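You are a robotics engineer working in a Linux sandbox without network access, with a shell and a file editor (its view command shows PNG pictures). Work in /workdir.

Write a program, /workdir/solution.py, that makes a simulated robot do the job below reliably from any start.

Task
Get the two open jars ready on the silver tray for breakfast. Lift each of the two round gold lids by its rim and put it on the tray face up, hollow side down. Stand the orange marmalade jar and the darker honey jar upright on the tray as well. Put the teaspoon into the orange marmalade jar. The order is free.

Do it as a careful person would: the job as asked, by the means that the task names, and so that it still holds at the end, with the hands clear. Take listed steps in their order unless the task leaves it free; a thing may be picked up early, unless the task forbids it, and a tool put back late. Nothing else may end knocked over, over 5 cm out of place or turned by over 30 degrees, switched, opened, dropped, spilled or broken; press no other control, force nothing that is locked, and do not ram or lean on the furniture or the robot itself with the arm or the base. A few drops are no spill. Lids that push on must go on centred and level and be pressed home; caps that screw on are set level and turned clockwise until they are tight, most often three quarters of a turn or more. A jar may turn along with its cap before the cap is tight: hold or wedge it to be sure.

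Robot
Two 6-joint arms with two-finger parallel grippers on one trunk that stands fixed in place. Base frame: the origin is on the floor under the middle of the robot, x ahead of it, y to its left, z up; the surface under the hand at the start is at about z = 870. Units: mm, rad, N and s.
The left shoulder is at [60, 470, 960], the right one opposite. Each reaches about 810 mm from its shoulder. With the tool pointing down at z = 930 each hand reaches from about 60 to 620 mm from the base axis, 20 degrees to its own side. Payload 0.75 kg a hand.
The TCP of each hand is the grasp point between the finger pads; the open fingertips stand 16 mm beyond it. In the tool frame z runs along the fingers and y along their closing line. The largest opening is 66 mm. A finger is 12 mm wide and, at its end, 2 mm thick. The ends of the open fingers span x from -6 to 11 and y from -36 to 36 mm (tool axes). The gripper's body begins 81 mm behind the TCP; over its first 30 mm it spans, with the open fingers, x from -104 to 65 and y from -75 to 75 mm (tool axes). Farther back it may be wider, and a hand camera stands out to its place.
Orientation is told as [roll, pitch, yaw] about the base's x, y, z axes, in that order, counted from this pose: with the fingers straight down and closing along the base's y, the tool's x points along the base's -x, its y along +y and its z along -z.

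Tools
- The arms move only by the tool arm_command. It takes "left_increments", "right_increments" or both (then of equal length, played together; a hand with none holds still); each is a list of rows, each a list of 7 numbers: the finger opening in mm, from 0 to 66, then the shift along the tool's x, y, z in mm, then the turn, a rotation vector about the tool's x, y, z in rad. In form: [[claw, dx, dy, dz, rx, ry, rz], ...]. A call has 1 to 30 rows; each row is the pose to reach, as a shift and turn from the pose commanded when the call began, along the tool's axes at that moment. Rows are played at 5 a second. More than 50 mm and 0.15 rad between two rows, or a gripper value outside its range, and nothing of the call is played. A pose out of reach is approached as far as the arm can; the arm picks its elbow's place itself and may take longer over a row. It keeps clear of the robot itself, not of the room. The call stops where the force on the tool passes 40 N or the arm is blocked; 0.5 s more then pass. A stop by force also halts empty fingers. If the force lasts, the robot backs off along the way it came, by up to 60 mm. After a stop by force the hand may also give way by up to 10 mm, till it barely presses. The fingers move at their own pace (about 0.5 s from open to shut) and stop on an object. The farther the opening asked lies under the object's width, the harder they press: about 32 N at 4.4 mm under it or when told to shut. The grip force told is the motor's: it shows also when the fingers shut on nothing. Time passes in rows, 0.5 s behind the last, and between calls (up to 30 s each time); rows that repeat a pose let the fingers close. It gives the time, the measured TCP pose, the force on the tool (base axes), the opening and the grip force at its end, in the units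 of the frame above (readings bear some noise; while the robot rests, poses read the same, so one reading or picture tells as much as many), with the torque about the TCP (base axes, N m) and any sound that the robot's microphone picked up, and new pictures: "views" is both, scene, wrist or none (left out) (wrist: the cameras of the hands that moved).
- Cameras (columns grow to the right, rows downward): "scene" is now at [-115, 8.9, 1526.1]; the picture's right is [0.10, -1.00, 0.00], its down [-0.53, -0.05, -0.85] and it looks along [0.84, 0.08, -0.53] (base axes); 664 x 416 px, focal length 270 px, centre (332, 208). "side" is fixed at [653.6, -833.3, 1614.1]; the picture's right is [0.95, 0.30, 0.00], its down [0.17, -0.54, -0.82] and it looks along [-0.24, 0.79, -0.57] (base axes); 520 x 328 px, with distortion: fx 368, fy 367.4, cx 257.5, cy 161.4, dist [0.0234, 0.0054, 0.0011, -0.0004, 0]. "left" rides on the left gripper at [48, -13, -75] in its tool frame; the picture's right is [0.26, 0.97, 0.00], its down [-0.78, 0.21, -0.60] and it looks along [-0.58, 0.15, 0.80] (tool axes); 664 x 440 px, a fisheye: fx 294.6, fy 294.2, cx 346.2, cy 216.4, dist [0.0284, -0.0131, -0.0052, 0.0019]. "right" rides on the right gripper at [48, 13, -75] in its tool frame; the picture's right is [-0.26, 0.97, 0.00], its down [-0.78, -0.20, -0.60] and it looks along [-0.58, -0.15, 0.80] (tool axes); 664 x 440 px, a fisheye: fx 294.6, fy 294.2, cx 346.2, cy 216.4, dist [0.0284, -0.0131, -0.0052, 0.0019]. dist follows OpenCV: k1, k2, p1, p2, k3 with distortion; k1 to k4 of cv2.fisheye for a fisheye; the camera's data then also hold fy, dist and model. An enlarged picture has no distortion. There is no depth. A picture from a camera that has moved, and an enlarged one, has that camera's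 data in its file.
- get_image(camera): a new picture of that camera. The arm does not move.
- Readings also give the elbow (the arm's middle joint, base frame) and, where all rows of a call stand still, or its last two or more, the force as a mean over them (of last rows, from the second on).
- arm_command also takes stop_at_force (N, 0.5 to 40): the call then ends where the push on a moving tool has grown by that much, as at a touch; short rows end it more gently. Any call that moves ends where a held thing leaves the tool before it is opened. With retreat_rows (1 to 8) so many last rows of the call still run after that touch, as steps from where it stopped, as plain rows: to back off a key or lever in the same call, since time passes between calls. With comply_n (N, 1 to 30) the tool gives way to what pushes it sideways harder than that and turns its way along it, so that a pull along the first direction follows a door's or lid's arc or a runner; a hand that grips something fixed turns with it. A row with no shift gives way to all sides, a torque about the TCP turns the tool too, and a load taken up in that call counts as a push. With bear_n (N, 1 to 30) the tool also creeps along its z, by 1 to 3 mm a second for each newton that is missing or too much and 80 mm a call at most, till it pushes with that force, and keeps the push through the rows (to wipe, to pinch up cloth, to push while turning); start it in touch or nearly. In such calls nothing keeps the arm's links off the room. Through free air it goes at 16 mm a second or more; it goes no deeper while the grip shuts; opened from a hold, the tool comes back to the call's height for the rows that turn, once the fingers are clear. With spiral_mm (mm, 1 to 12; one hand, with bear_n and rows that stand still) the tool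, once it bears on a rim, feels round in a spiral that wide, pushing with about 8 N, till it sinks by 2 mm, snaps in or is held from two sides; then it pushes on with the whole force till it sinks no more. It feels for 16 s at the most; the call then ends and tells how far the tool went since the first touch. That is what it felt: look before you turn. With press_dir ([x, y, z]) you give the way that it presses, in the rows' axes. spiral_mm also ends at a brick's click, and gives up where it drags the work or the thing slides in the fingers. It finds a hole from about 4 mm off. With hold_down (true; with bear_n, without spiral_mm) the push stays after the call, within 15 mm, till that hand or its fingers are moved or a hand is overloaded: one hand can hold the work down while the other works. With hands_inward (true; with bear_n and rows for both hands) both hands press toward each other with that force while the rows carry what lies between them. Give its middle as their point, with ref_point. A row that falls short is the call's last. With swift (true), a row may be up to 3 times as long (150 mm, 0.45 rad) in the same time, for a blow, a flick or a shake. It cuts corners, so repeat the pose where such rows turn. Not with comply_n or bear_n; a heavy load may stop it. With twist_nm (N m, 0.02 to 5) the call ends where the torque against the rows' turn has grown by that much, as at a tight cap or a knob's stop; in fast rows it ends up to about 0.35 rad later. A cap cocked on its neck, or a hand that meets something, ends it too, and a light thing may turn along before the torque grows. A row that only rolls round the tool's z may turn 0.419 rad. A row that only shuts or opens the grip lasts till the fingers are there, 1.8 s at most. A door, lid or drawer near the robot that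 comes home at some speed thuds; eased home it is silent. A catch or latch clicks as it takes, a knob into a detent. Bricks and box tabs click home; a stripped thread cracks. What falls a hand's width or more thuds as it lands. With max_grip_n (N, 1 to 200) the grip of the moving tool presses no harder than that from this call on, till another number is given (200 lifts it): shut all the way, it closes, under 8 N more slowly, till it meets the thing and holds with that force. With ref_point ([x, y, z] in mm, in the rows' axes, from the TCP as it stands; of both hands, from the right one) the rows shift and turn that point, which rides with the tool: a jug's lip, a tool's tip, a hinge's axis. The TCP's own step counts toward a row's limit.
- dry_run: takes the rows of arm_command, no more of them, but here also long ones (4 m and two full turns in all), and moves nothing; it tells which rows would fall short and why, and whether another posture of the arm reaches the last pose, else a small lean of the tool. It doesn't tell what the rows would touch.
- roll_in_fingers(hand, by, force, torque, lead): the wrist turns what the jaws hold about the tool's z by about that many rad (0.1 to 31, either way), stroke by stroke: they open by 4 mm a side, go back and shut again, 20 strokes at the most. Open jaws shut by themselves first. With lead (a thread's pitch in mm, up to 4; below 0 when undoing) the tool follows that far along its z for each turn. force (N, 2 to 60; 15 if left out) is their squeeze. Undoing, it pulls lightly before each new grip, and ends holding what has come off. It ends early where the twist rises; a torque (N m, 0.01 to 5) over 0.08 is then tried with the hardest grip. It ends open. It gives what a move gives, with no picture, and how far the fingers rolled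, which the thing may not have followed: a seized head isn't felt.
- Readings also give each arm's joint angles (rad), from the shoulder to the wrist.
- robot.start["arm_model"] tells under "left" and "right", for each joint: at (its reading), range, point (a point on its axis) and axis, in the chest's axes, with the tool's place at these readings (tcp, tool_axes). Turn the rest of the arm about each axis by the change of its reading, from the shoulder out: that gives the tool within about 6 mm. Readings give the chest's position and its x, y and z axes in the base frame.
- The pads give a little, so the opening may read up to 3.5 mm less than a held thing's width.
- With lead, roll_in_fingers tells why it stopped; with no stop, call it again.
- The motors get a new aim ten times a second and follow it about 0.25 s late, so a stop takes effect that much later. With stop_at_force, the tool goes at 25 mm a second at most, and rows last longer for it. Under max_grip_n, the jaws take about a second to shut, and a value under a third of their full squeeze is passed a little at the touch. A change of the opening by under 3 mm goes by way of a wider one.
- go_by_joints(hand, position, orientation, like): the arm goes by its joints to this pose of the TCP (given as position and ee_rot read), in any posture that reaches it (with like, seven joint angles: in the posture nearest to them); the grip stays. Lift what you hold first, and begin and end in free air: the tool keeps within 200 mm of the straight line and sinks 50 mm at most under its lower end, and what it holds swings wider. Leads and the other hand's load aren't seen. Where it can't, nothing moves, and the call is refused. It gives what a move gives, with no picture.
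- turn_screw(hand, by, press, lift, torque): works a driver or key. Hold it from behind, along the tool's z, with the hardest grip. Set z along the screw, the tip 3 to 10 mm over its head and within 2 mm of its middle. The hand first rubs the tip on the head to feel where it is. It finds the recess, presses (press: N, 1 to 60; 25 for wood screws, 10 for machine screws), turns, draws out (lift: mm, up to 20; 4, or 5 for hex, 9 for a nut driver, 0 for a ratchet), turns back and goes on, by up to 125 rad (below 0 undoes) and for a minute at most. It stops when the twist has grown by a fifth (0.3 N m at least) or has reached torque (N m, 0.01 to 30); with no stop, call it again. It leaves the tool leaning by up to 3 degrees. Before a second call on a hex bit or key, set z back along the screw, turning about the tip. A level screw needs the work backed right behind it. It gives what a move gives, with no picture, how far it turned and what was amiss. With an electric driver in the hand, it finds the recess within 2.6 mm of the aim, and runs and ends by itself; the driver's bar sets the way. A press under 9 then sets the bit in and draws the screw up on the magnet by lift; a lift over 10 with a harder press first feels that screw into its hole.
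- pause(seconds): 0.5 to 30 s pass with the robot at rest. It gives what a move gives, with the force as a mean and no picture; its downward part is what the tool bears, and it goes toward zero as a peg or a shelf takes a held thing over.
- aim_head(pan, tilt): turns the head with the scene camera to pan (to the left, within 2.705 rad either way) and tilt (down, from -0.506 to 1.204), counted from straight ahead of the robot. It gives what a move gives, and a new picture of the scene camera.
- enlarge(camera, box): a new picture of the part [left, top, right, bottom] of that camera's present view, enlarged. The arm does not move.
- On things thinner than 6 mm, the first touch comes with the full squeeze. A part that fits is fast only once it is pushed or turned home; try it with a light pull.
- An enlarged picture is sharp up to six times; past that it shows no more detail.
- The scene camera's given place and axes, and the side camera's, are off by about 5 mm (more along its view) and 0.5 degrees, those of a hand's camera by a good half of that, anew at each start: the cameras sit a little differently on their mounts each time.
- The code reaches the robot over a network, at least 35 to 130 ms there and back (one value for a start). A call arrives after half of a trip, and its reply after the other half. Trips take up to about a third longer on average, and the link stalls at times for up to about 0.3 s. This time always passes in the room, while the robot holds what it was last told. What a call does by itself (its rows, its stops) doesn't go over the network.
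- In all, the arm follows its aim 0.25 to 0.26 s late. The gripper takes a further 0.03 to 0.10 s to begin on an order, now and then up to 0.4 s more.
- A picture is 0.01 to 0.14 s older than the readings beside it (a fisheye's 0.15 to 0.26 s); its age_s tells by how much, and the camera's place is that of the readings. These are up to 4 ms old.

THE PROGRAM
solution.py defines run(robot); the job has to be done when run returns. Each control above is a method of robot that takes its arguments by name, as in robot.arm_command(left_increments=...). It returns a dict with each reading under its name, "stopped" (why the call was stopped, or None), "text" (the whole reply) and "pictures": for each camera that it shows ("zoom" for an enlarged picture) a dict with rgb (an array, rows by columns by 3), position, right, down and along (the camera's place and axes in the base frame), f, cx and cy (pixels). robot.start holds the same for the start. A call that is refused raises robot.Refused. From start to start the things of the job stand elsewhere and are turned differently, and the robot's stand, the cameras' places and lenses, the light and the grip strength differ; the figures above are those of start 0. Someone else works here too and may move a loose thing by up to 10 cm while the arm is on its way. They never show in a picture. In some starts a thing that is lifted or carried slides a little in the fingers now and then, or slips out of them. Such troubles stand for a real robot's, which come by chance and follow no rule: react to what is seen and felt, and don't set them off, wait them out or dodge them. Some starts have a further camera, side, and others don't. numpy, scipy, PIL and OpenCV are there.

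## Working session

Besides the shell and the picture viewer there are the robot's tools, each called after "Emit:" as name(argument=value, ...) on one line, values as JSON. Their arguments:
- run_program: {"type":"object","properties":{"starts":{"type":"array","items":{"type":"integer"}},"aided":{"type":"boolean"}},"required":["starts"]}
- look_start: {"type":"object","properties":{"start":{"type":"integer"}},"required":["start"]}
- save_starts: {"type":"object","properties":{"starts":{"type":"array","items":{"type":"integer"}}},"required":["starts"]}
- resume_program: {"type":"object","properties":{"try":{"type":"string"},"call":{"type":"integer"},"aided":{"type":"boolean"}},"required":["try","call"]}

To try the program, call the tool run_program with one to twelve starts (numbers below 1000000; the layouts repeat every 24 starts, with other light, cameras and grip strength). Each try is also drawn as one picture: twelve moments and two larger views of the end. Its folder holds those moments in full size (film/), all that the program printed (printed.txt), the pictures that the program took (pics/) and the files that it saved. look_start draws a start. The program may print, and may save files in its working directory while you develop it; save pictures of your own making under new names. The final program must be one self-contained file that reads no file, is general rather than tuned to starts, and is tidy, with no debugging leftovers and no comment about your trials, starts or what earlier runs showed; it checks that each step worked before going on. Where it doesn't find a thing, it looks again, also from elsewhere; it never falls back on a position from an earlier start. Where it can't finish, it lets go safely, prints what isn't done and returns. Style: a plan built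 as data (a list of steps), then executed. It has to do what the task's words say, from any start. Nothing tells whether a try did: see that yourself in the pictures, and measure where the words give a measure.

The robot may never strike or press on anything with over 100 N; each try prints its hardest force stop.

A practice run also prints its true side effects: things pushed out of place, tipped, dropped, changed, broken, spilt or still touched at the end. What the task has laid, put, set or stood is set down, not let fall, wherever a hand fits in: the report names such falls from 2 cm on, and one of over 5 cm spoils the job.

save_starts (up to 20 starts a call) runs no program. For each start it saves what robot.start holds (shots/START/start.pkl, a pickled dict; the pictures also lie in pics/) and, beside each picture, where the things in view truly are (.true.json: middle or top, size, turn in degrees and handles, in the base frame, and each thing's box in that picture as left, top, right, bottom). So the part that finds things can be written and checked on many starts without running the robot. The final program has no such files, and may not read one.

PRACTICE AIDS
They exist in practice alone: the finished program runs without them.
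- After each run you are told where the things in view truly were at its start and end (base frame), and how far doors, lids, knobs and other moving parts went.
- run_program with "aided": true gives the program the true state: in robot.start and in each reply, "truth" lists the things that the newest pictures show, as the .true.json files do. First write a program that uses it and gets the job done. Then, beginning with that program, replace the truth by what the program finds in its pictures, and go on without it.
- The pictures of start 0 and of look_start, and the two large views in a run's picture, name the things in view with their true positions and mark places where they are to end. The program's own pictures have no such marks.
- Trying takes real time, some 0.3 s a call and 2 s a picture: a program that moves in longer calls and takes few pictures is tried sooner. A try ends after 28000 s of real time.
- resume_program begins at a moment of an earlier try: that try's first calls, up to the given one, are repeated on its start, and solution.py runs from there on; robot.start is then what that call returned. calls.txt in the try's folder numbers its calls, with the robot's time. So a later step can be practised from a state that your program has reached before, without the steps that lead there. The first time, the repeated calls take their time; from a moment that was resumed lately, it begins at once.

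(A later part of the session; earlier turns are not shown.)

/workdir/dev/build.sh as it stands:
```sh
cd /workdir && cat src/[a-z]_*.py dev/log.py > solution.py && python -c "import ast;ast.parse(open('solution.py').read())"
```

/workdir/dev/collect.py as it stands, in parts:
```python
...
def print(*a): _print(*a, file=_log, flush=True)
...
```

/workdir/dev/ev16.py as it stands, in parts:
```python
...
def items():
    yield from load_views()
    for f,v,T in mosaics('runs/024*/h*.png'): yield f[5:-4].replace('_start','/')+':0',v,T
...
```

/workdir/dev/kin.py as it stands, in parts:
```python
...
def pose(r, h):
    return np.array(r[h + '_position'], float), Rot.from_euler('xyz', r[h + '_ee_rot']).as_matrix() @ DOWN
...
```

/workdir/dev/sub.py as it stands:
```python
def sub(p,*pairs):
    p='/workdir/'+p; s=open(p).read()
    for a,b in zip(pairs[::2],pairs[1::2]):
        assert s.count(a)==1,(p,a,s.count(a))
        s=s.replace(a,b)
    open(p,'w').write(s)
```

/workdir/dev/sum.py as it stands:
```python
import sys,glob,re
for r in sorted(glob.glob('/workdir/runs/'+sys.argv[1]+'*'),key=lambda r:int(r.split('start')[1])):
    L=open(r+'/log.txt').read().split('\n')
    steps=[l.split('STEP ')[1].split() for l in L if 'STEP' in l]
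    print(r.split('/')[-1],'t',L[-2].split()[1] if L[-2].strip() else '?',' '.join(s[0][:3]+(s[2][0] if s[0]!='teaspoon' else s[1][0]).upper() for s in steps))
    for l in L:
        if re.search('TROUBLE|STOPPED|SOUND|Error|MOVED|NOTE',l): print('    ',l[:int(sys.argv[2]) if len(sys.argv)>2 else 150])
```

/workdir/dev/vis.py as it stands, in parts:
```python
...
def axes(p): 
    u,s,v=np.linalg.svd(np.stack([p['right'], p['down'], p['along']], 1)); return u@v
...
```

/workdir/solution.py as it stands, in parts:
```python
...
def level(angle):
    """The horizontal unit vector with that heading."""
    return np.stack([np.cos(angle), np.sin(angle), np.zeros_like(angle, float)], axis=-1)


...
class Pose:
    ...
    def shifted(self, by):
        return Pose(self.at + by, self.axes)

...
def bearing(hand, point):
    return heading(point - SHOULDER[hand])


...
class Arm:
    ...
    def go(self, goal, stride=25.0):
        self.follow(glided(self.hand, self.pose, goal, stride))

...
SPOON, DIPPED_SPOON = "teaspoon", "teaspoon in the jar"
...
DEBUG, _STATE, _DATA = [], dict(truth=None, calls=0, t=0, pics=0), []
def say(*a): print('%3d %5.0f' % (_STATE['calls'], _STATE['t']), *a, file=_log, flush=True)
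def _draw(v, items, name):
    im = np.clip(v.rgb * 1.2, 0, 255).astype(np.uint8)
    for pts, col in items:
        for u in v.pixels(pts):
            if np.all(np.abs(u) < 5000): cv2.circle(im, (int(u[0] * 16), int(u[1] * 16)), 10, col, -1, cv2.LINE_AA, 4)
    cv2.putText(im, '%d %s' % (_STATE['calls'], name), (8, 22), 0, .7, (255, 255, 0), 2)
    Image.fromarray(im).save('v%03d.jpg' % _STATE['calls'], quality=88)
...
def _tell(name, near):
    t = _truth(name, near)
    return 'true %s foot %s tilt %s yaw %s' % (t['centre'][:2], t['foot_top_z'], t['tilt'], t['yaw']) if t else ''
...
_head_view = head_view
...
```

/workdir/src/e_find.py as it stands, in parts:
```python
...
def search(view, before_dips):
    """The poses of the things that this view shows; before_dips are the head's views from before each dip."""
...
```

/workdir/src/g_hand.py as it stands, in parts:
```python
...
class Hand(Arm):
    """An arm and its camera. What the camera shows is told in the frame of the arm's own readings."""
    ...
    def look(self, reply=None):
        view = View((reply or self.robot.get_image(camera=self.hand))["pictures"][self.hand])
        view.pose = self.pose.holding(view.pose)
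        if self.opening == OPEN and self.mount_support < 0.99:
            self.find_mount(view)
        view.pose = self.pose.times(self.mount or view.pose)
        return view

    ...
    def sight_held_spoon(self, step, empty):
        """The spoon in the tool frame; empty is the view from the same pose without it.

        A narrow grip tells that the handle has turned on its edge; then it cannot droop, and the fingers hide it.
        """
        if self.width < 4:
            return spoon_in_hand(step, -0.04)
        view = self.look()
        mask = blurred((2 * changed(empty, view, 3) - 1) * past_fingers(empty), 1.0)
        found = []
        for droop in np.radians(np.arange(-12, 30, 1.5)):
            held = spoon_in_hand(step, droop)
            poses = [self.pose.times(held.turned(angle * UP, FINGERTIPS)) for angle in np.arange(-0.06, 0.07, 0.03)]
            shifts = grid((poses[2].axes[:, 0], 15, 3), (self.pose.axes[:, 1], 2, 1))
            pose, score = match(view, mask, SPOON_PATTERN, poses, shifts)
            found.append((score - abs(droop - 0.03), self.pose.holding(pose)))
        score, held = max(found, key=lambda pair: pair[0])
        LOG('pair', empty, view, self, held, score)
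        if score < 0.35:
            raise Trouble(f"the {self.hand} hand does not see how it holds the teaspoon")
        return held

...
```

View /workdir/dev/m.png

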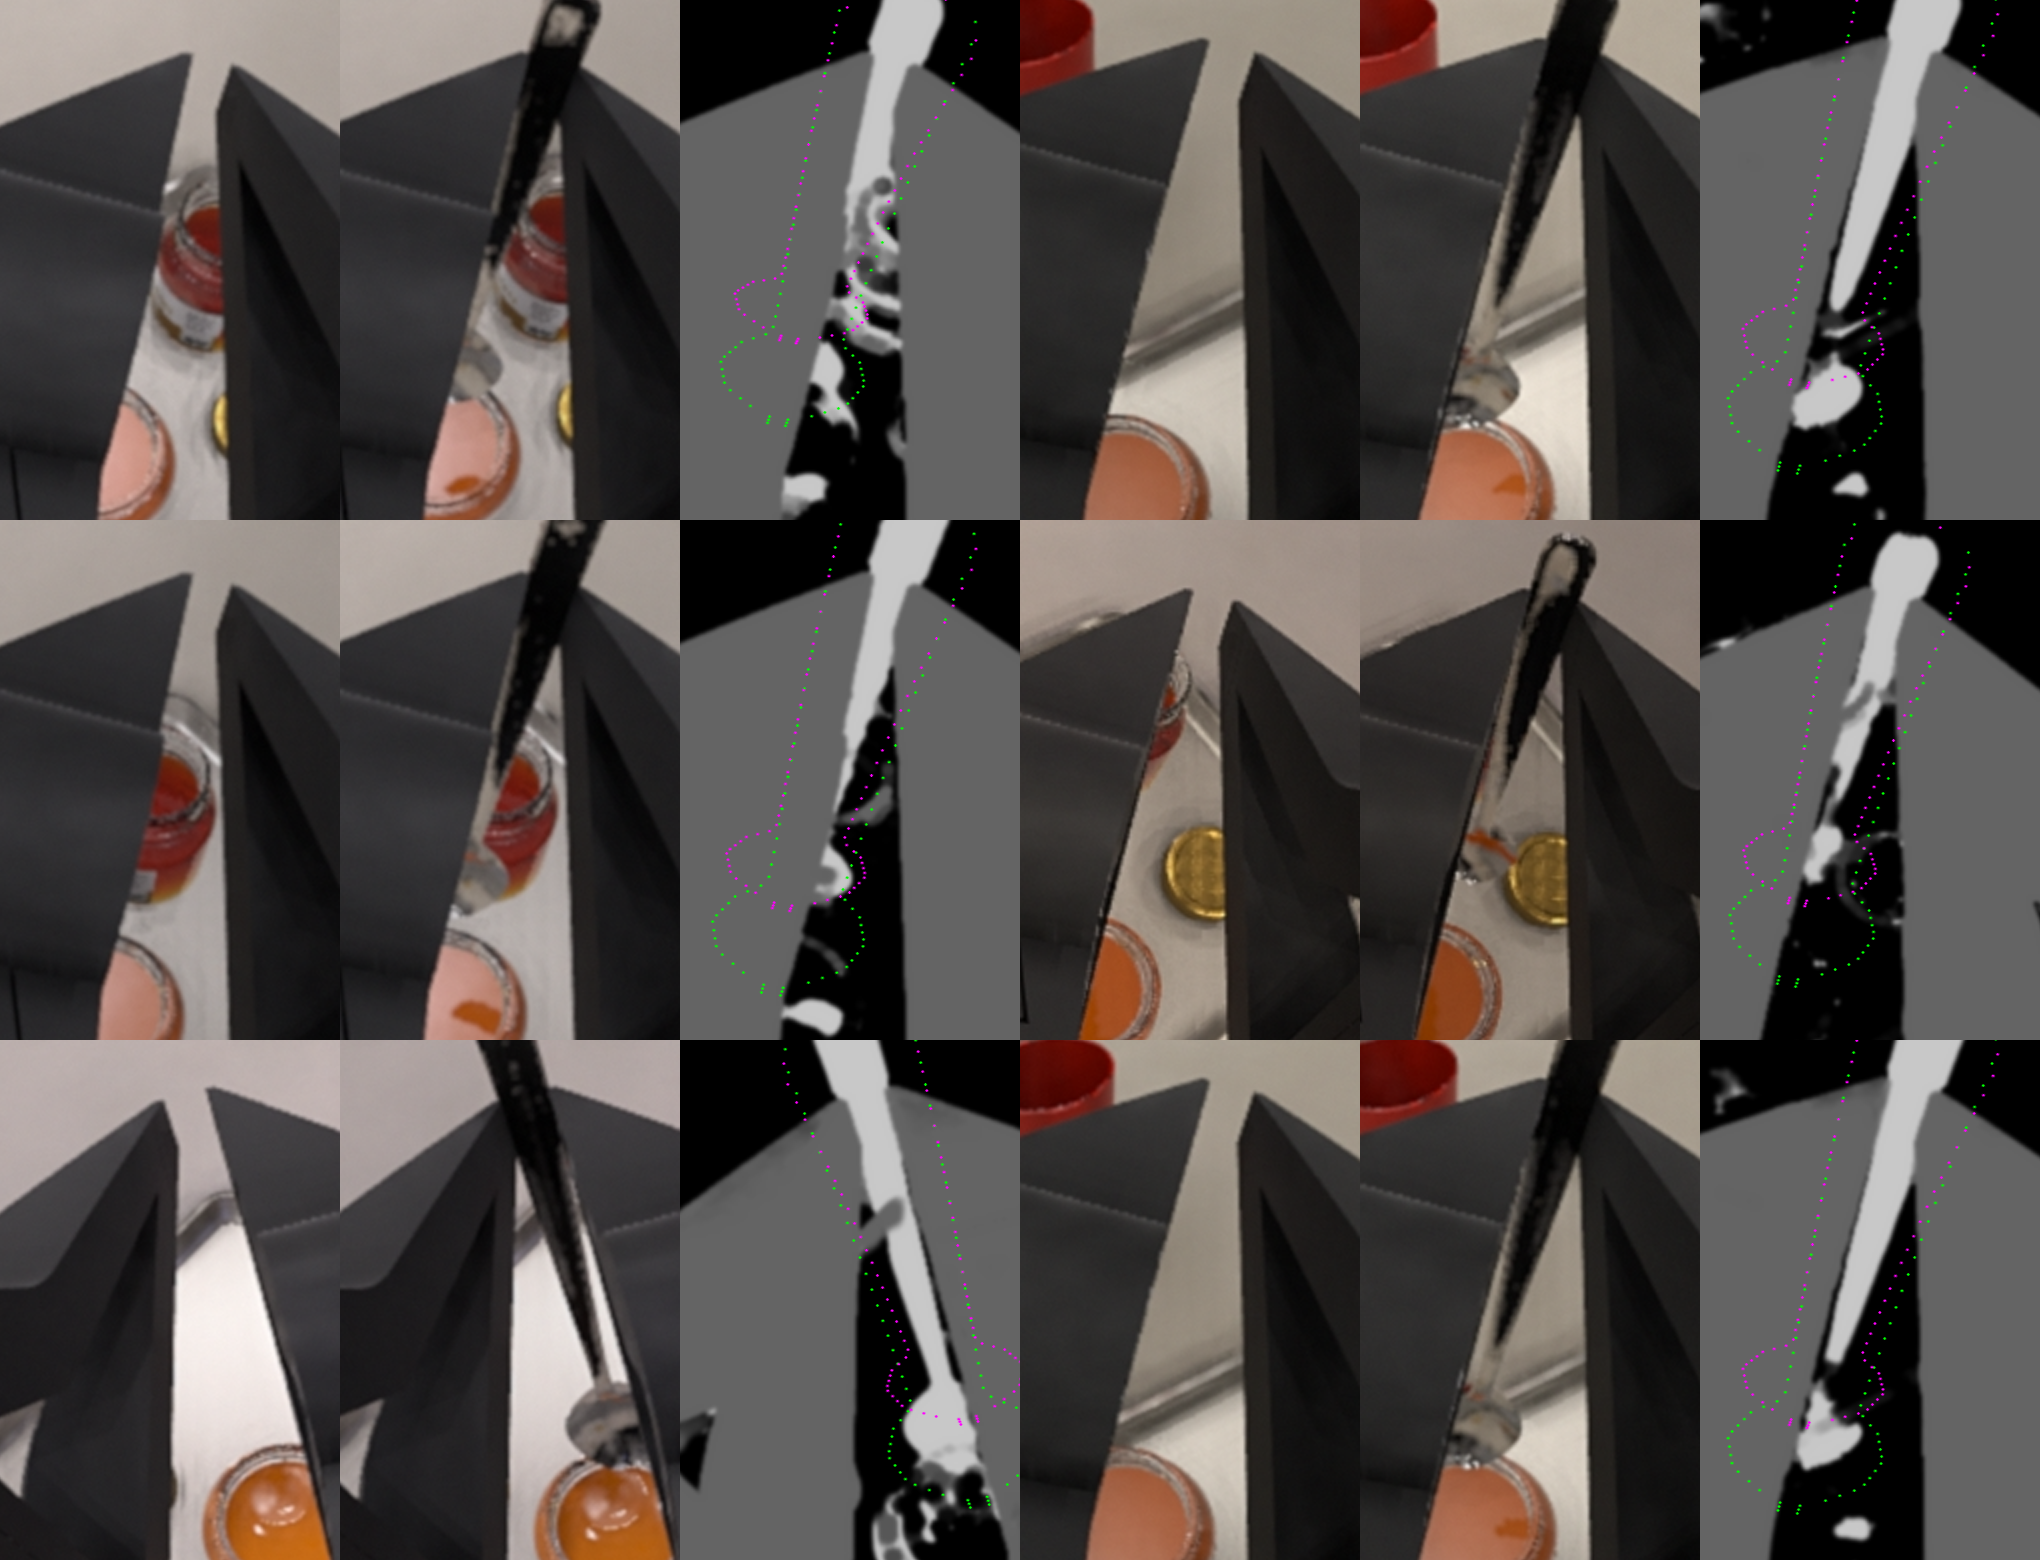

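```bash
cd /workdir && cat > dev/exp_held.py <<'EOF'

_sight_held = Hand.sight_held_spoon
_swing = Hand.swing
_dip = dip
_H = {}
def _cam(v): return dict(rgb=np.clip(v.rgb,0,255).astype(np.uint8), f=v.focal, c=v.middle, dist=v.dist, model=v.model, pose=(v.pose.at, v.pose.axes))
def dip(hand, step, scene):
    _H.update(scene={n: (p.at, p.axes) for n, p in scene.items()}, before=_cam(_H['last']))
    _dip(hand, step, scene)
_hv = head_view
def head_view(robot, pan):
    v = _hv(robot, pan)
    if pan == 0: _H['last'] = v
    return v
def _back(hand): return hand.pose.shifted(-50 * level(bearing(hand.hand, hand.pose.at)))
_grip = Hand.grip
def grip(self, opening):
    _grip(self, opening)
    if opening == 7.5:
        here = self.pose; _H['back'] = _back(self)
        self.go(_H['back'], 10.0); _H['empty2'] = _cam(self.look()); self.go(here, 10.0)
Hand.grip = grip
_check = Hand.check_hold
def check_hold(self, name):
    if name == SPOON and self.pose.at[2] > 1020 and self.pose.axes[2, 2] < -0.9:
        v = self.look(); _draw(v, [], 'aloft'); say('  aloft', _tell(SPOON, self.pose.at), 'z %.0f' % self.pose.at[2])
    _check(self, name)
Hand.check_hold = check_hold
_lower = lower_spoon
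def lower_spoon(hand, step, empty, jar):
    here = hand.pose
    hand.go(_back(hand), 10.0); _H['held2'] = _cam(hand.look()); _H['tool2'] = (hand.pose.at, hand.pose.axes); hand.go(here, 10.0)
    _H.update(head=_cam(_head_view(hand.robot, 0.0)), jar=(jar.at, jar.axes), tool=(hand.pose.at, hand.pose.axes), step=(step.hand, step.pitch, step.pinch, step.side),
              empty=_cam(empty), held=_cam(hand.look()), truth=dict(_STATE.get('all', {})), width=hand.width)
    pickle.dump({k: v for k, v in _H.items() if k not in ('last', 'back')}, open('q%03d.pkl' % _STATE['calls'], 'wb'))
    _lower(hand, step, empty, jar)
EOF
python - <<'EOF'
exec(open('dev/sub.py').read())
sub('src/g_hand.py','score - abs(droop - 0.03)','score - 0.3 * abs(droop - 0.03)')
EOF
sh dev/build.sh; cat dev/exp_held.py >> solution.py
```

```text
(no output)
```

Emit:
run_program(starts=[76,73,84,85,86,87,88,89,90,91,92,93], aided=true)

```text
start 76: the program ran to its end; ended at 363 s after 201 calls; force stops 0; side effects: none; picture: runs/048_start76/film.png
truly, at the start (base frame, mm): lid middle [470.0, 200.0, 877.0], turned 180.0 degrees; baking tray middle [560.0, -60.0, 879.0], turned -90.0 degrees; lid middle [470.0, -320.0, 877.0], turned 180.0 degrees; honey jar middle [639.0, -460.0, 918.0], turned 69.0 degrees; orange marmalade jar middle [579.0, 256.0, 921.0], turned -62.0 degrees; teaspoon middle [340.0, 93.0, 877.0], turned -159.0 degrees
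truly, at the end (base frame, mm): lid middle [513.0, 51.0, 881.0], turned 167.0 degrees; baking tray middle [560.0, -60.0, 879.0], turned -90.0 degrees; lid middle [509.0, -172.0, 881.0], turned -167.0 degrees; honey jar middle [611.0, -169.0, 922.0], turned 103.0 degrees; orange marmalade jar middle [510.0, -43.0, 925.0], turned -89.0 degrees; teaspoon middle [515.0, -53.0, 944.0], turned 176.0 degrees; hob power key middle [399.0, -925.0, 874.0], slid to -0.0 (shut 0.0, open 2.0)
truly, parts that move: hob power key slides from 0 (shut) to 2 (open) mm: -0 at the start, -0 to -0 on the way, -0 at the end; island upper wide drawer slides from 0 (shut) to 430 (open) mm: 0 at the start, 0 to 0 on the way, 0 at the end
Lids and jars are on the tray, the teaspoon is in the marmalade.

start 73: the program ran to its end; ended at 579 s after 278 calls; force stops 0; side effects: jam tipped; orange marmalade jar was let fall 4 cm into its place; picture: runs/048_start73/film.png
truly, at the start (base frame, mm): lid middle [470.0, 274.0, 877.0], turned -180.0 degrees; baking tray middle [560.0, 14.0, 879.0], turned -90.0 degrees; lid middle [470.0, -246.0, 877.0], turned -180.0 degrees; honey jar middle [619.0, -357.0, 918.0], turned 115.0 degrees; orange marmalade jar middle [709.0, 302.0, 921.0], turned -144.0 degrees; teaspoon middle [325.0, 20.0, 877.0], turned -54.0 degrees
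truly, at the end (base frame, mm): lid middle [531.0, 96.0, 881.0], turned 167.0 degrees; baking tray middle [560.0, 14.0, 879.0], turned -90.0 degrees; lid middle [530.0, -8.0, 881.0], turned -163.0 degrees; honey jar middle [590.0, -94.0, 922.0], turned 141.0 degrees; orange marmalade jar middle [772.0, 248.0, 906.0], turned 122.0 degrees; teaspoon middle [325.0, 20.0, 877.0], turned -54.0 degrees; hob power key middle [399.0, -775.0, 874.0], slid to -0.0 (shut 0.0, open 2.0); hob minus key middle [399.0, -815.0, 874.0], slid to -0.0 (shut 0.0, open 2.0); hob plus key middle [399.0, -855.0, 874.0], slid to -0.0 (shut 0.0, open 2.0); hob one zone key middle [399.0, -915.0, 874.0], slid to -0.0 (shut 0.0, open 2.0)
truly, parts that move: hob power key slides from 0 (shut) to 2 (open) mm: -0 at the start, -0 to -0 on the way, -0 at the end; hob minus key slides from 0 (shut) to 2 (open) mm: -0 at the start, -0 to -0 on the way, -0 at the end; hob plus key slides from 0 (shut) to 2 (open) mm: -0 at the start, -0 to -0 on the way, -0 at the end; hob one zone key slides from 0 (shut) to 2 (open) mm: -0 at the start, -0 to -0 on the way, -0 at the end; island upper wide drawer slides from 0 (shut) to 430 (open) mm: 0 at the start, 0 to 0 on the way, 0 at the end
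Not done: marmalade jar, teaspoon

start 84: the program ran to its end; ended at 338 s after 183 calls; force stops 0; side effects: none; picture: runs/048_start84/film.png
truly, at the start (base frame, mm): lid middle [470.0, -118.0, 877.0], turned -180.0 degrees; baking tray middle [594.0, -372.0, 879.0], turned -1.0 degrees; lid middle [470.0, -638.0, 877.0], turned -180.0 degrees; honey jar middle [704.0, -616.0, 918.0], turned 159.0 degrees; orange marmalade jar middle [695.0, -158.0, 921.0], turned 154.0 degrees; teaspoon middle [286.0, -182.0, 877.0], turned 91.0 degrees
truly, at the end (base frame, mm): lid middle [499.0, -326.0, 881.0], turned 158.0 degrees; baking tray middle [594.0, -372.0, 879.0], turned -1.0 degrees; lid middle [605.0, -400.0, 881.0], turned -151.0 degrees; honey jar middle [710.0, -332.0, 922.0], turned 179.0 degrees; orange marmalade jar middle [470.0, -423.0, 925.0], turned 135.0 degrees; teaspoon middle [478.0, -417.0, 944.0], turned 153.0 degrees
truly, parts that move: island upper wide drawer slides from 0 (shut) to 430 (open) mm: 0 at the start, 0 to 0 on the way, 0 at the end
Lids and jars are on the tray, the teaspoon is in the marmalade.

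start 85: the program ran to its end; ended at 434 s after 238 calls; force stops 0; side effects: none; picture: runs/048_start85/film.png
truly, at the start (base frame, mm): lid middle [520.0, 392.0, 877.0], turned -180.0 degrees; baking tray middle [610.0, 132.0, 879.0], turned -90.0 degrees; lid middle [520.0, -128.0, 877.0], turned -180.0 degrees; honey jar middle [630.0, -176.0, 918.0], turned -96.0 degrees; orange marmalade jar middle [631.0, 509.0, 921.0], turned 145.0 degrees; teaspoon middle [389.0, 226.0, 877.0], turned -112.0 degrees
truly, at the end (base frame, mm): lid middle [579.0, 154.0, 881.0], turned 158.0 degrees; baking tray middle [610.0, 132.0, 879.0], turned -90.0 degrees; lid middle [556.0, 244.0, 881.0], turned -133.0 degrees; honey jar middle [556.0, 21.0, 922.0], turned -79.0 degrees; orange marmalade jar middle [656.0, 208.0, 925.0], turned 117.0 degrees; teaspoon middle [662.0, 210.0, 943.0], turned -173.0 degrees
truly, parts that move: island upper wide drawer slides from 0 (shut) to 430 (open) mm: 0 at the start, 0 to 0 on the way, 0 at the end
Lids and jars are on the tray, the teaspoon is in the marmalade.

start 86: the program ran to its end; ended at 338 s after 182 calls; force stops 0; side effects: none; picture: runs/048_start86/film.png
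truly, at the start (base frame, mm): lid middle [470.0, 342.0, 877.0], turned -180.0 degrees; baking tray middle [560.0, 82.0, 879.0], turned -90.0 degrees; lid middle [470.0, -178.0, 877.0], turned -180.0 degrees; honey jar middle [656.0, -287.0, 918.0], turned 75.0 degrees; orange marmalade jar middle [688.0, 419.0, 921.0], turned -5.0 degrees; teaspoon middle [324.0, 110.0, 877.0], turned -96.0 degrees
truly, at the end (base frame, mm): lid middle [533.0, 108.0, 881.0], turned 160.0 degrees; baking tray middle [560.0, 82.0, 879.0], turned -90.0 degrees; lid middle [531.0, -2.0, 881.0], turned -172.0 degrees; honey jar middle [610.0, -33.0, 922.0], turned 96.0 degrees; orange marmalade jar middle [625.0, 162.0, 925.0], turned -29.0 degrees; teaspoon middle [633.0, 165.0, 945.0], turned -169.0 degrees; hob power key middle [399.0, -875.0, 874.0], slid to -0.0 (shut 0.0, open 2.0); hob minus key middle [399.0, -915.0, 874.0], slid to -0.0 (shut 0.0, open 2.0)
truly, parts that move: hob power key slides from 0 (shut) to 2 (open) mm: -0 at the start, -0 to -0 on the way, -0 at the end; hob minus key slides from 0 (shut) to 2 (open) mm: -0 at the start, -0 to -0 on the way, -0 at the end; island upper wide drawer slides from 0 (shut) to 430 (open) mm: 0 at the start, 0 to 0 on the way, 0 at the end
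Lids and jars are on the tray, the teaspoon is in the marmalade.

start 87: the program ran to its end; ended at 380 s after 205 calls; force stops 0; side effects: none; picture: runs/048_start87/film.png
truly, at the start (base frame, mm): lid middle [470.0, 477.0, 877.0], turned -180.0 degrees; baking tray middle [560.0, 217.0, 879.0], turned -90.0 degrees; lid middle [470.0, -43.0, 877.0], turned -180.0 degrees; honey jar middle [601.0, -125.0, 918.0], turned -55.0 degrees; orange marmalade jar middle [689.0, 482.0, 921.0], turned -39.0 degrees; teaspoon middle [339.0, 337.0, 877.0], turned 58.0 degrees
truly, at the end (base frame, mm): lid middle [533.0, 245.0, 881.0], turned 154.0 degrees; baking tray middle [560.0, 217.0, 879.0], turned -90.0 degrees; lid middle [533.0, 100.0, 881.0], turned -166.0 degrees; honey jar middle [621.0, 154.0, 922.0], turned 0.0 degrees; orange marmalade jar middle [605.0, 317.0, 925.0], turned -57.0 degrees; teaspoon middle [615.0, 318.0, 944.0], turned 136.0 degrees; hob power key middle [399.0, -875.0, 874.0], slid to -0.0 (shut 0.0, open 2.0); hob minus key middle [399.0, -915.0, 874.0], slid to -0.0 (shut 0.0, open 2.0)
truly, parts that move: hob minus key slides from 0 (shut) to 2 (open) mm: -0 at the start, -0 to -0 on the way, -0 at the end; hob power key slides from 0 (shut) to 2 (open) mm: -0 at the start, -0 to -0 on the way, -0 at the end; island upper wide drawer slides from 0 (shut) to 430 (open) mm: 0 at the start, 0 to 0 on the way, 0 at the end
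Lids and jars are on the tray, the teaspoon is in the marmalade.

start 88: the program ran to its end; ended at 407 s after 223 calls; force stops 0; side effects: none; picture: runs/048_start88/film.png
truly, at the start (base frame, mm): lid middle [520.0, 405.0, 877.0], turned -180.0 degrees; baking tray middle [610.0, 145.0, 879.0], turned -90.0 degrees; lid middle [520.0, -115.0, 877.0], turned -180.0 degrees; honey jar middle [719.0, -130.0, 918.0], turned -118.0 degrees; orange marmalade jar middle [727.0, 416.0, 921.0], turned 5.0 degrees; teaspoon middle [397.0, 328.0, 877.0], turned -106.0 degrees
truly, at the end (base frame, mm): lid middle [633.0, 223.0, 881.0], turned 162.0 degrees; baking tray middle [610.0, 145.0, 879.0], turned -90.0 degrees; lid middle [551.0, 259.0, 881.0], turned -131.0 degrees; honey jar middle [561.0, 35.0, 922.0], turned -96.0 degrees; orange marmalade jar middle [639.0, 129.0, 925.0], turned -18.0 degrees; teaspoon middle [651.0, 131.0, 946.0], turned -174.0 degrees; hob power key middle [449.0, -825.0, 874.0], slid to -0.0 (shut 0.0, open 2.0); hob minus key middle [449.0, -865.0, 874.0], slid to -0.0 (shut 0.0, open 2.0); hob plus key middle [449.0, -905.0, 874.0], slid to -0.0 (shut 0.0, open 2.0)
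truly, parts that move: hob power key slides from 0 (shut) to 2 (open) mm: -0 at the start, -0 to -0 on the way, -0 at the end; hob minus key slides from 0 (shut) to 2 (open) mm: -0 at the start, -0 to -0 on the way, -0 at the end; island upper wide drawer slides from 0 (shut) to 430 (open) mm: 0 at the start, 0 to 0 on the way, 0 at the end; hob plus key slides from 0 (shut) to 2 (open) mm: -0 at the start, -0 to -0 on the way, -0 at the end
Lids and jars are on the tray, the teaspoon is in the marmalade.

start 89: the program ran to its end; ended at 598 s after 299 calls; force stops 0; side effects: jam tipped; jam was dropped, not set down; orange marmalade jar was let fall 5 cm into its place; picture: runs/048_start89/film.png
truly, at the start (base frame, mm): lid middle [470.0, 158.0, 877.0], turned 180.0 degrees; baking tray middle [569.0, -108.0, 879.0], turned 88.0 degrees; lid middle [470.0, -362.0, 877.0], turned 180.0 degrees; honey jar middle [650.0, -368.0, 918.0], turned 165.0 degrees; orange marmalade jar middle [645.0, 266.0, 921.0], turned 33.0 degrees; teaspoon middle [332.0, -14.0, 877.0], turned 24.0 degrees
truly, at the end (base frame, mm): lid middle [522.0, 3.0, 881.0], turned 179.0 degrees; baking tray middle [569.0, -108.0, 879.0], turned 88.0 degrees; lid middle [517.0, -218.0, 881.0], turned -166.0 degrees; honey jar middle [613.0, -220.0, 922.0], turned -179.0 degrees; orange marmalade jar middle [726.0, 202.0, 906.0], turned -44.0 degrees; teaspoon middle [332.0, -14.0, 877.0], turned 24.0 degrees
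truly, parts that move: island upper wide drawer slides from 0 (shut) to 430 (open) mm: 0 at the start, 0 to 0 on the way, 0 at the end
Not done: marmalade jar, teaspoon

start 90: the program ran to its end; ended at 378 s after 221 calls; force stops 0; side effects: none; picture: runs/048_start90/film.png
truly, at the start (base frame, mm): lid middle [470.0, 405.0, 877.0], turned -180.0 degrees; baking tray middle [560.0, 145.0, 879.0], turned -90.0 degrees; lid middle [470.0, -115.0, 877.0], turned -180.0 degrees; honey jar middle [585.0, -166.0, 918.0], turned 41.0 degrees; orange marmalade jar middle [568.0, 417.0, 921.0], turned 58.0 degrees; teaspoon middle [328.0, 232.0, 877.0], turned 17.0 degrees
truly, at the end (base frame, mm): lid middle [531.0, 140.0, 881.0], turned 150.0 degrees; baking tray middle [560.0, 145.0, 879.0], turned -90.0 degrees; lid middle [508.0, 232.0, 881.0], turned -133.0 degrees; honey jar middle [515.0, 31.0, 922.0], turned 59.0 degrees; orange marmalade jar middle [600.0, 227.0, 925.0], turned 46.0 degrees; teaspoon middle [608.0, 227.0, 943.0], turned 119.0 degrees; hob power key middle [399.0, -875.0, 874.0], slid to -0.0 (shut 0.0, open 2.0); hob minus key middle [399.0, -915.0, 874.0], slid to -0.0 (shut 0.0, open 2.0)
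truly, parts that move: hob power key slides from 0 (shut) to 2 (open) mm: -0 at the start, -0 to -0 on the way, -0 at the end; hob minus key slides from 0 (shut) to 2 (open) mm: -0 at the start, -0 to -0 on the way, -0 at the end; island upper wide drawer slides from 0 (shut) to 430 (open) mm: 0 at the start, 0 to 0 on the way, 0 at the end
Lids and jars are on the tray, the teaspoon is in the marmalade.

start 91: the program ran to its end; ended at 385 s after 210 calls; force stops 0; side effects: none; picture: runs/048_start91/film.png
truly, at the start (base frame, mm): lid middle [470.0, 390.0, 877.0], turned -180.0 degrees; baking tray middle [591.0, 104.0, 879.0], turned 0.0 degrees; lid middle [470.0, -130.0, 877.0], turned -180.0 degrees; honey jar middle [547.0, -251.0, 918.0], turned 58.0 degrees; orange marmalade jar middle [572.0, 347.0, 921.0], turned -107.0 degrees; teaspoon middle [344.0, 84.0, 877.0], turned -86.0 degrees
truly, at the end (base frame, mm): lid middle [477.0, 156.0, 881.0], turned 154.0 degrees; baking tray middle [591.0, 104.0, 879.0], turned 0.0 degrees; lid middle [483.0, 39.0, 881.0], turned -169.0 degrees; honey jar middle [581.0, 36.0, 922.0], turned 78.0 degrees; orange marmalade jar middle [610.0, 157.0, 925.0], turned -125.0 degrees; teaspoon middle [617.0, 153.0, 944.0], turned 180.0 degrees; hob power key middle [399.0, -825.0, 874.0], slid to -0.0 (shut 0.0, open 2.0); hob minus key middle [399.0, -865.0, 874.0], slid to -0.0 (shut 0.0, open 2.0); hob plus key middle [399.0, -905.0, 874.0], slid to -0.0 (shut 0.0, open 2.0)
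truly, parts that move: hob power key slides from 0 (shut) to 2 (open) mm: -0 at the start, -0 to -0 on the way, -0 at the end; hob minus key slides from 0 (shut) to 2 (open) mm: -0 at the start, -0 to -0 on the way, -0 at the end; hob plus key slides from 0 (shut) to 2 (open) mm: -0 at the start, -0 to -0 on the way, -0 at the end; island upper wide drawer slides from 0 (shut) to 430 (open) mm: 0 at the start, 0 to 0 on the way, 0 at the end
Lids and jars are on the tray, the teaspoon is in the marmalade.

start 92: the program ran to its end; ended at 313 s after 175 calls; force stops 0; side effects: none; picture: runs/048_start92/film.png
truly, at the start (base frame, mm): lid middle [470.0, 402.0, 877.0], turned -180.0 degrees; baking tray middle [543.0, 131.0, 879.0], turned 3.0 degrees; lid middle [470.0, -118.0, 877.0], turned -180.0 degrees; honey jar middle [555.0, -164.0, 918.0], turned -79.0 degrees; orange marmalade jar middle [661.0, 397.0, 921.0], turned 60.0 degrees; teaspoon middle [345.0, 365.0, 877.0], turned 63.0 degrees
truly, at the end (base frame, mm): lid middle [462.0, 152.0, 881.0], turned 151.0 degrees; baking tray middle [543.0, 131.0, 879.0], turned 3.0 degrees; lid middle [433.0, 68.0, 881.0], turned -165.0 degrees; honey jar middle [527.0, 74.0, 922.0], turned -61.0 degrees; orange marmalade jar middle [617.0, 175.0, 925.0], turned 40.0 degrees; teaspoon middle [625.0, 171.0, 944.0], turned 119.0 degrees; hob power key middle [399.0, -875.0, 874.0], slid to -0.0 (shut 0.0, open 2.0); hob minus key middle [399.0, -915.0, 874.0], slid to -0.0 (shut 0.0, open 2.0)
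truly, parts that move: hob power key slides from 0 (shut) to 2 (open) mm: -0 at the start, -0 to -0 on the way, -0 at the end; hob minus key slides from 0 (shut) to 2 (open) mm: -0 at the start, -0 to -0 on the way, -0 at the end; island upper wide drawer slides from 0 (shut) to 430 (open) mm: 0 at the start, 0 to 0 on the way, 0 at the end
Lids and jars are on the tray, the teaspoon is in the marmalade.

start 93: the program ran to its end; ended at 332 s after 181 calls; force stops 0; side effects: none; picture: runs/048_start93/film.png
truly, at the start (base frame, mm): lid middle [505.0, 310.0, 877.0], turned -180.0 degrees; baking tray middle [595.0, 50.0, 879.0], turned -90.0 degrees; lid middle [505.0, -210.0, 877.0], turned -180.0 degrees; honey jar middle [746.0, -308.0, 918.0], turned -29.0 degrees; orange marmalade jar middle [596.0, 424.0, 921.0], turned -50.0 degrees; teaspoon middle [405.0, 68.0, 877.0], turned 115.0 degrees
truly, at the end (base frame, mm): lid middle [567.0, 73.0, 881.0], turned 162.0 degrees; baking tray middle [595.0, 50.0, 879.0], turned -90.0 degrees; lid middle [536.0, -71.0, 881.0], turned -170.0 degrees; honey jar middle [643.0, -74.0, 922.0], turned -9.0 degrees; orange marmalade jar middle [655.0, 134.0, 925.0], turned -74.0 degrees; teaspoon middle [661.0, 130.0, 943.0], turned 137.0 degrees; hob power key middle [399.0, -875.0, 874.0], slid to -0.0 (shut 0.0, open 2.0); hob minus key middle [399.0, -915.0, 874.0], slid to -0.0 (shut 0.0, open 2.0)
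truly, parts that move: hob power key slides from 0 (shut) to 2 (open) mm: -0 at the start, -0 to -0 on the way, -0 at the end; hob minus key slides from 0 (shut) to 2 (open) mm: -0 at the start, -0 to -0 on the way, -0 at the end; island upper wide drawer slides from 0 (shut) to 430 (open) mm: 0 at the start, 0 to 0 on the way, 0 at the end
Lids and jars are on the tray, the teaspoon is in the marmalade.
```

```bash
cd /workdir; python dev/sum.py 048 130 | grep -v "NOTE" | head -40; for s in 73 89; do grep -m1 -A16 "STEP marm" runs/048_start$s/log.txt | grep -v "sight\|scene" | cut -c1-170; done
```

```text
048_start73 t 579 marL secL marL firR honR marL marL marL marL marL marL marL marL marL marL marL marL marL
      19    45 STOPPED stopped in row 7 (left hand): the held thing left the tool; the commanded pose is now the measured one
      23    53 TROUBLE the left arm was stopped: stopped in row 7 (left hand): the held thing left the tool; the commanded pose is now 
      69   149 STOPPED stopped in row 20 (left hand): the held thing left the tool; the commanded pose is now the measured one
      73   157 TROUBLE the left arm was stopped: stopped in row 20 (left hand): the held thing left the tool; the commanded pose is now
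     141   294 TROUBLE the left hand does not see the marmalade jar where it was
     152   317 TROUBLE the left hand does not see the marmalade jar where it was
     163   341 TROUBLE the left hand does not see the marmalade jar where it was
     174   364 TROUBLE the left hand does not see the marmalade jar where it was
     185   388 TROUBLE the left hand does not see the marmalade jar where it was
     196   411 TROUBLE the left hand does not see the marmalade jar where it was
     207   435 TROUBLE the left hand does not see the marmalade jar where it was
     218   458 TROUBLE the left hand does not see the marmalade jar where it was
     229   482 TROUBLE the left hand does not see the marmalade jar where it was
     240   506 TROUBLE the left hand does not see the marmalade jar where it was
     251   528 TROUBLE the left hand does not see the marmalade jar where it was
     262   551 TROUBLE the left hand does not see the marmalade jar where it was
     273   573 TROUBLE the left hand does not see the marmalade jar where it was
048_start76 t 363 honR secL firR marL teaL teaL
     140   256 MOVED teaspoon [340.0, 93.0, 877.0] -> [349.0, 18.0, 877.0] yaw -159.0 -> -152.0 tilt 19
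     141   256 MOVED teaspoon [349.0, 18.0, 877.0] -> [350.0, 13.0, 877.0] yaw -152.0 -> -153.0 tilt 9
     144   261 TROUBLE the left hand does not see the teaspoon where it was
048_start84 t 338 honR secR firR marR teaR
048_start85 t 434 honR firL marL secR secL teaL teaL
     178   329 MOVED teaspoon [389.0, 226.0, 877.0] -> [407.0, 315.0, 877.0] yaw -112.0 -> -112.0 tilt 3
     182   334 TROUBLE the left hand does not see the teaspoon where it was
048_start86 t 338 secR firL marL honR teaL
048_start87 t 379 secL firL marL honR honL teaL
048_start88 t 407 honR secL marL firR firL teaL
     213   386 MOVED orange marmalade jar [636.0, 126.0, 925.0] -> [639.0, 130.0, 925.0] yaw -17.0 -> -17.0 tilt 0
048_start89 t 598 honR secL firR marL marL marL marL marL marL marL marL marL marL marL marL marL marL marL
     113   211 STOPPED stopped in row 19 (left hand): the held thing left the tool; the commanded pose is now the measured one
     117   219 TROUBLE the left arm was stopped: stopped in row 19 (left hand): the held thing left the tool; the commanded pose is now
     134   251 TROUBLE the left hand does not see the marmalade jar where it was
     158   292 STOPPED stopped in row 11 (left hand): the held thing left the tool; the commanded pose is now the measured one
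     162   300 TROUBLE the left arm was stopped: stopped in row 11 (left hand): the held thing left the tool; the commanded pose is now
     173   324 TROUBLE the left hand does not see the marmalade jar where it was
     184   347 TROUBLE the left hand does not see the marmalade jar where it was
     195   372 TROUBLE the left hand does not see the marmalade jar where it was
     206   398 TROUBLE the left hand does not see the marmalade jar where it was
  7    13 STEP marmalade jar left 55 0.0 0 [552.  16. 870.]
 15    38   grasp err [-0.9  0.8 -0.6] deg [0.2 0.2 0.2] w 65.9 F [-19.   -0.1  -0.5] q [-0.26, 0.58, 1.31, -0.01, 0.28, 0.04]
 17    41   gripped err [-0.7  0.2 -0.2] deg [0.4 0.2 0.2] w 56.4 F [-5.3 -1.1  0.1] q [-0.26, 0.58, 1.31, -0.01, 0.28, 0.04]
 19    45 STOPPED stopped in row 7 (left hand): the held thing left the tool; the commanded pose is now the measured one
 23    53 TROUBLE the left arm was stopped: stopped in row 7 (left hand): the held thing left the tool; the commanded pose is now the measured one
 28    59 STEP second lid left 25 0.0 0 [525.  100.3 870. ]
 36    88   grasp err [-1.  -0.  -0.4] deg [0.  0.  0.1] w 65.5 F [-10.9  -0.7   2. ] q [-0.45, 0.2, 1.98, -0.0, 0.54, 0.05]
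 38    91   gripped err [-0.6  0.4 -0.3] deg [ 0.1 -0.1  0.2] w 59.2 F [4.1 0.6 0.9] q [-0.45, 0.2, 1.98, -0.0, 0.54, 0.05]
 40    95   lifted err [0.5 0.7 0.3] deg [0.1 0.2 0.2] w 59.2 F [ 2.7 -1.  -7.5] q [-0.44, 0.14, 1.92, -0.0, 0.66, 0.05]
 40    95   look lifted true [471.0, 274.0] foot [907.0, 921.0] tilt 0 yaw -180.0
 94   177 STEP marmalade jar left 75 0.0 0 [516.3 -86.9 870. ]
108   200   grasp err [-0.6 -0.1  0.2] deg [-0.1  0.2 -0.1] w 66.3 F [-16.7   0.5   2.2] q [-0.37, 0.44, 1.78, 0.0, -0.38, 0.1]
110   203   gripped err [-0.8  0.7  0.6] deg [ 0.2  0.1 -0.1] w 54.8 F [3.9 0.  0.7] q [-0.37, 0.44, 1.78, 0.0, -0.39, 0.1]
112   207   lifted err [ 0.1 -0.9 -0.2] deg [ 0.  -0.1 -0.1] w 54.4 F [-10.5  -0.   -9.2] q [-0.37, 0.44, 1.63, 0.0, -0.23, 0.1]
112   207   look lifted true [668.0, 253.0] foot [908.0, 1014.0] tilt 2 yaw 32.0
113   211 STOPPED stopped in row 19 (left hand): the held thing left the tool; the commanded pose is now the measured one
117   219 TROUBLE the left arm was stopped: stopped in row 19 (left hand): the held thing left the tool; the commanded pose is now the measured one
122   227 STEP marmalade jar left 75 0.0 0 [508.3 -86.9 870. ]
```

View /workdir/runs/048_start89/film.png

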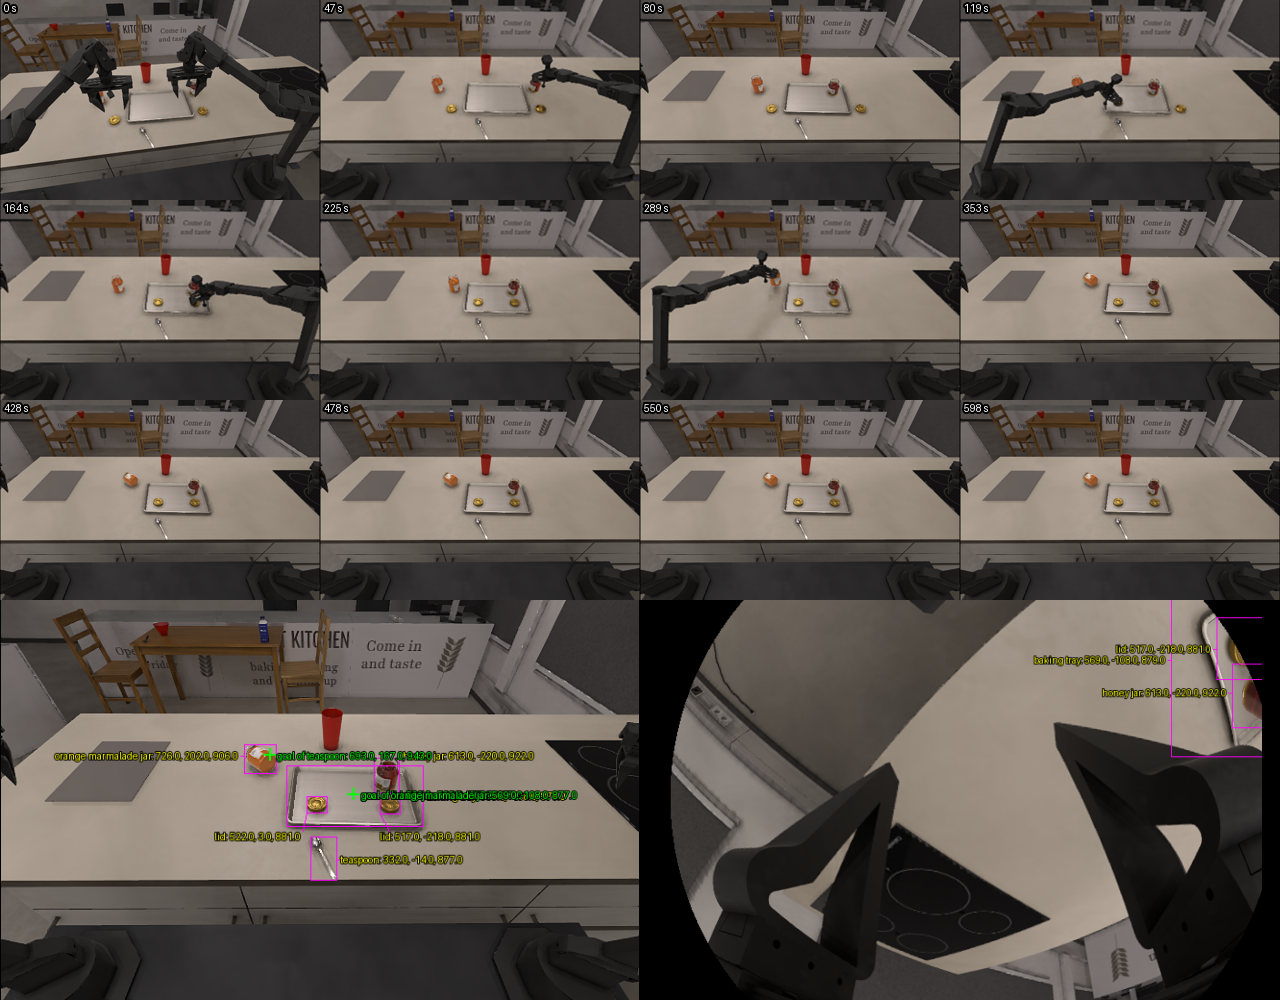

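```bash
cd /workdir && cat > dev/slips.py <<'EOF'
import glob,re,os,sys
n=0; tot={}
for r in sorted(glob.glob('/workdir/runs/0[2-9]*_start*'),key=lambda f:(f.split('/')[-1][:3],int(f.split('start')[1]))):
    if not os.path.exists(r+'/log.txt') or r.split('/')[-1][:3]<(sys.argv[1] if len(sys.argv)>1 else '026'): continue
    L=open(r+'/log.txt').read().split('\n'); step=None; g=None; k=0
    for i,l in enumerate(L):
        if 'STEP' in l: step=l.split('STEP ')[1][:26]; g=None; told=False
        if 'gripped err' in l: g=float(l.split()[1]); w=re.search(r'w (\S+)',l)[1]; k+=1; tot[step[:3]]=tot.get(step[:3],0)+1
        if g and not told and ('left the tool' in l or 'is not in the' in l):
            told=True
            print(r.split('/')[-1].replace('_start',':'),'grip#%d'%k,step,'w',w,'dt %.0f'%(float(l.split()[1])-g),(re.search(r'row \d+',l) or ['check'])[0],'lifted' if any('lifted err' in x for x in L[max(i-3,0):i]) else '')
print(tot)
EOF
python dev/slips.py; sed -n '/^ 63\|^ 6[4-9]\|^ 7[0-9]/p' runs/048_start73/log.txt | grep -v scene | cut -c1-175; sed -n '/^15[0-9]\|^16[0-7]/p' runs/048_start89/log.txt | grep -v scene | cut -c1-175
```

```text
 63   134  sight marmalade jar sup 0.85 vis 0.25 cov 0.36 at [718.9 305.3 869.7] moved [ 2.3 -0.   0.1] tilt [-1.3 -2. ] mount 1.00 true [717.0, 304.0] foot [870.0, 973.0] til
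 64   138   grasp err [-1.5  0.2  0.5] deg [0.1 0.  0. ] w 66.1 F [-17.6   0.2   0.1] q [-0.25, 0.58, 1.42, -0.0, -0.02, 0.04]
 66   140   gripped err [-1.5  0.1  0.6] deg [ 0.1  0.  -0. ] w 54.6 F [ 3.9 -0.3  0.3] q [-0.25, 0.58, 1.42, -0.0, -0.02, 0.04]
 68   144   lifted err [ 0.7 -0.1  0.8] deg [-0.2 -0.5  0.2] w 54.2 F [-10.    0.2 -10. ] q [-0.25, 0.58, 1.28, -0.0, 0.11, 0.04]
 68   144   look lifted true [732.0, 300.0] foot [909.0, 1013.0] tilt 1 yaw -146.0
 69   149 STOPPED stopped in row 20 (left hand): the held thing left the tool; the commanded pose is now the measured one
 73   157 TROUBLE the left arm was stopped: stopped in row 20 (left hand): the held thing left the tool; the commanded pose is now the measured one
 78   164 STEP first lid right 35 0.0 0 [523.8 -11.8 870. ]
150   278  sight marmalade jar sup 0.67 vis 0.25 cov 0.81 at [651.1 150.9 870.2] moved [0.2 2.3 1.1] tilt [-1.5 -5.2] mount 0.98 true [653.0, 161.0] foot [870.0, 973.0] tilt 0
152   279  sight marmalade jar sup 0.66 vis 0.24 cov 0.79 at [651.3 151.6 870.6] moved [0.2 0.7 0.4] tilt [-1.5 -5.5] mount 0.98 true [653.0, 161.0] foot [870.0, 973.0] tilt 0
153   282   grasp err [0.1 0.8 1.1] deg [ 0.1  0.  -0. ] w 65.8 F [-18.    0.1   1. ] q [-0.51, 0.56, 1.46, 0.0, -0.03, 0.11]
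155   285   gripped err [0.5 1.7 1.6] deg [0.4 0.1 0.2] w 53.4 F [-7.4  0.3 -0.1] q [-0.51, 0.56, 1.46, -0.0, -0.03, 0.11]
157   289   lifted err [ 0.8 -0.3  1.8] deg [ 0.  -0.1  0.2] w 53.4 F [-14.7  -1.5 -10.4] q [-0.51, 0.56, 1.31, -0.0, 0.11, 0.11]
157   289   look lifted true [667.0, 152.0] foot [911.0, 1015.0] tilt 1 yaw 19.0
158   292 STOPPED stopped in row 11 (left hand): the held thing left the tool; the commanded pose is now the measured one
162   300 TROUBLE the left arm was stopped: stopped in row 11 (left hand): the held thing left the tool; the commanded pose is now the measured one
167   307 STEP marmalade jar left 75 0.0 30 [510.3 -86.9 870. ]Traceback (most recent call last):
  File "/workdir/dev/slips.py", line 8, in <module>
    if 'gripped err' in l: g=float(l.split()[1]); w=re.search(r'w (\S+)',l)[1]; k+=1; tot[step[:3]]=tot.get(step[:3],0)+1
                                                                                                            ~~~~^^^^
TypeError: 'NoneType' object is not subscriptable
```

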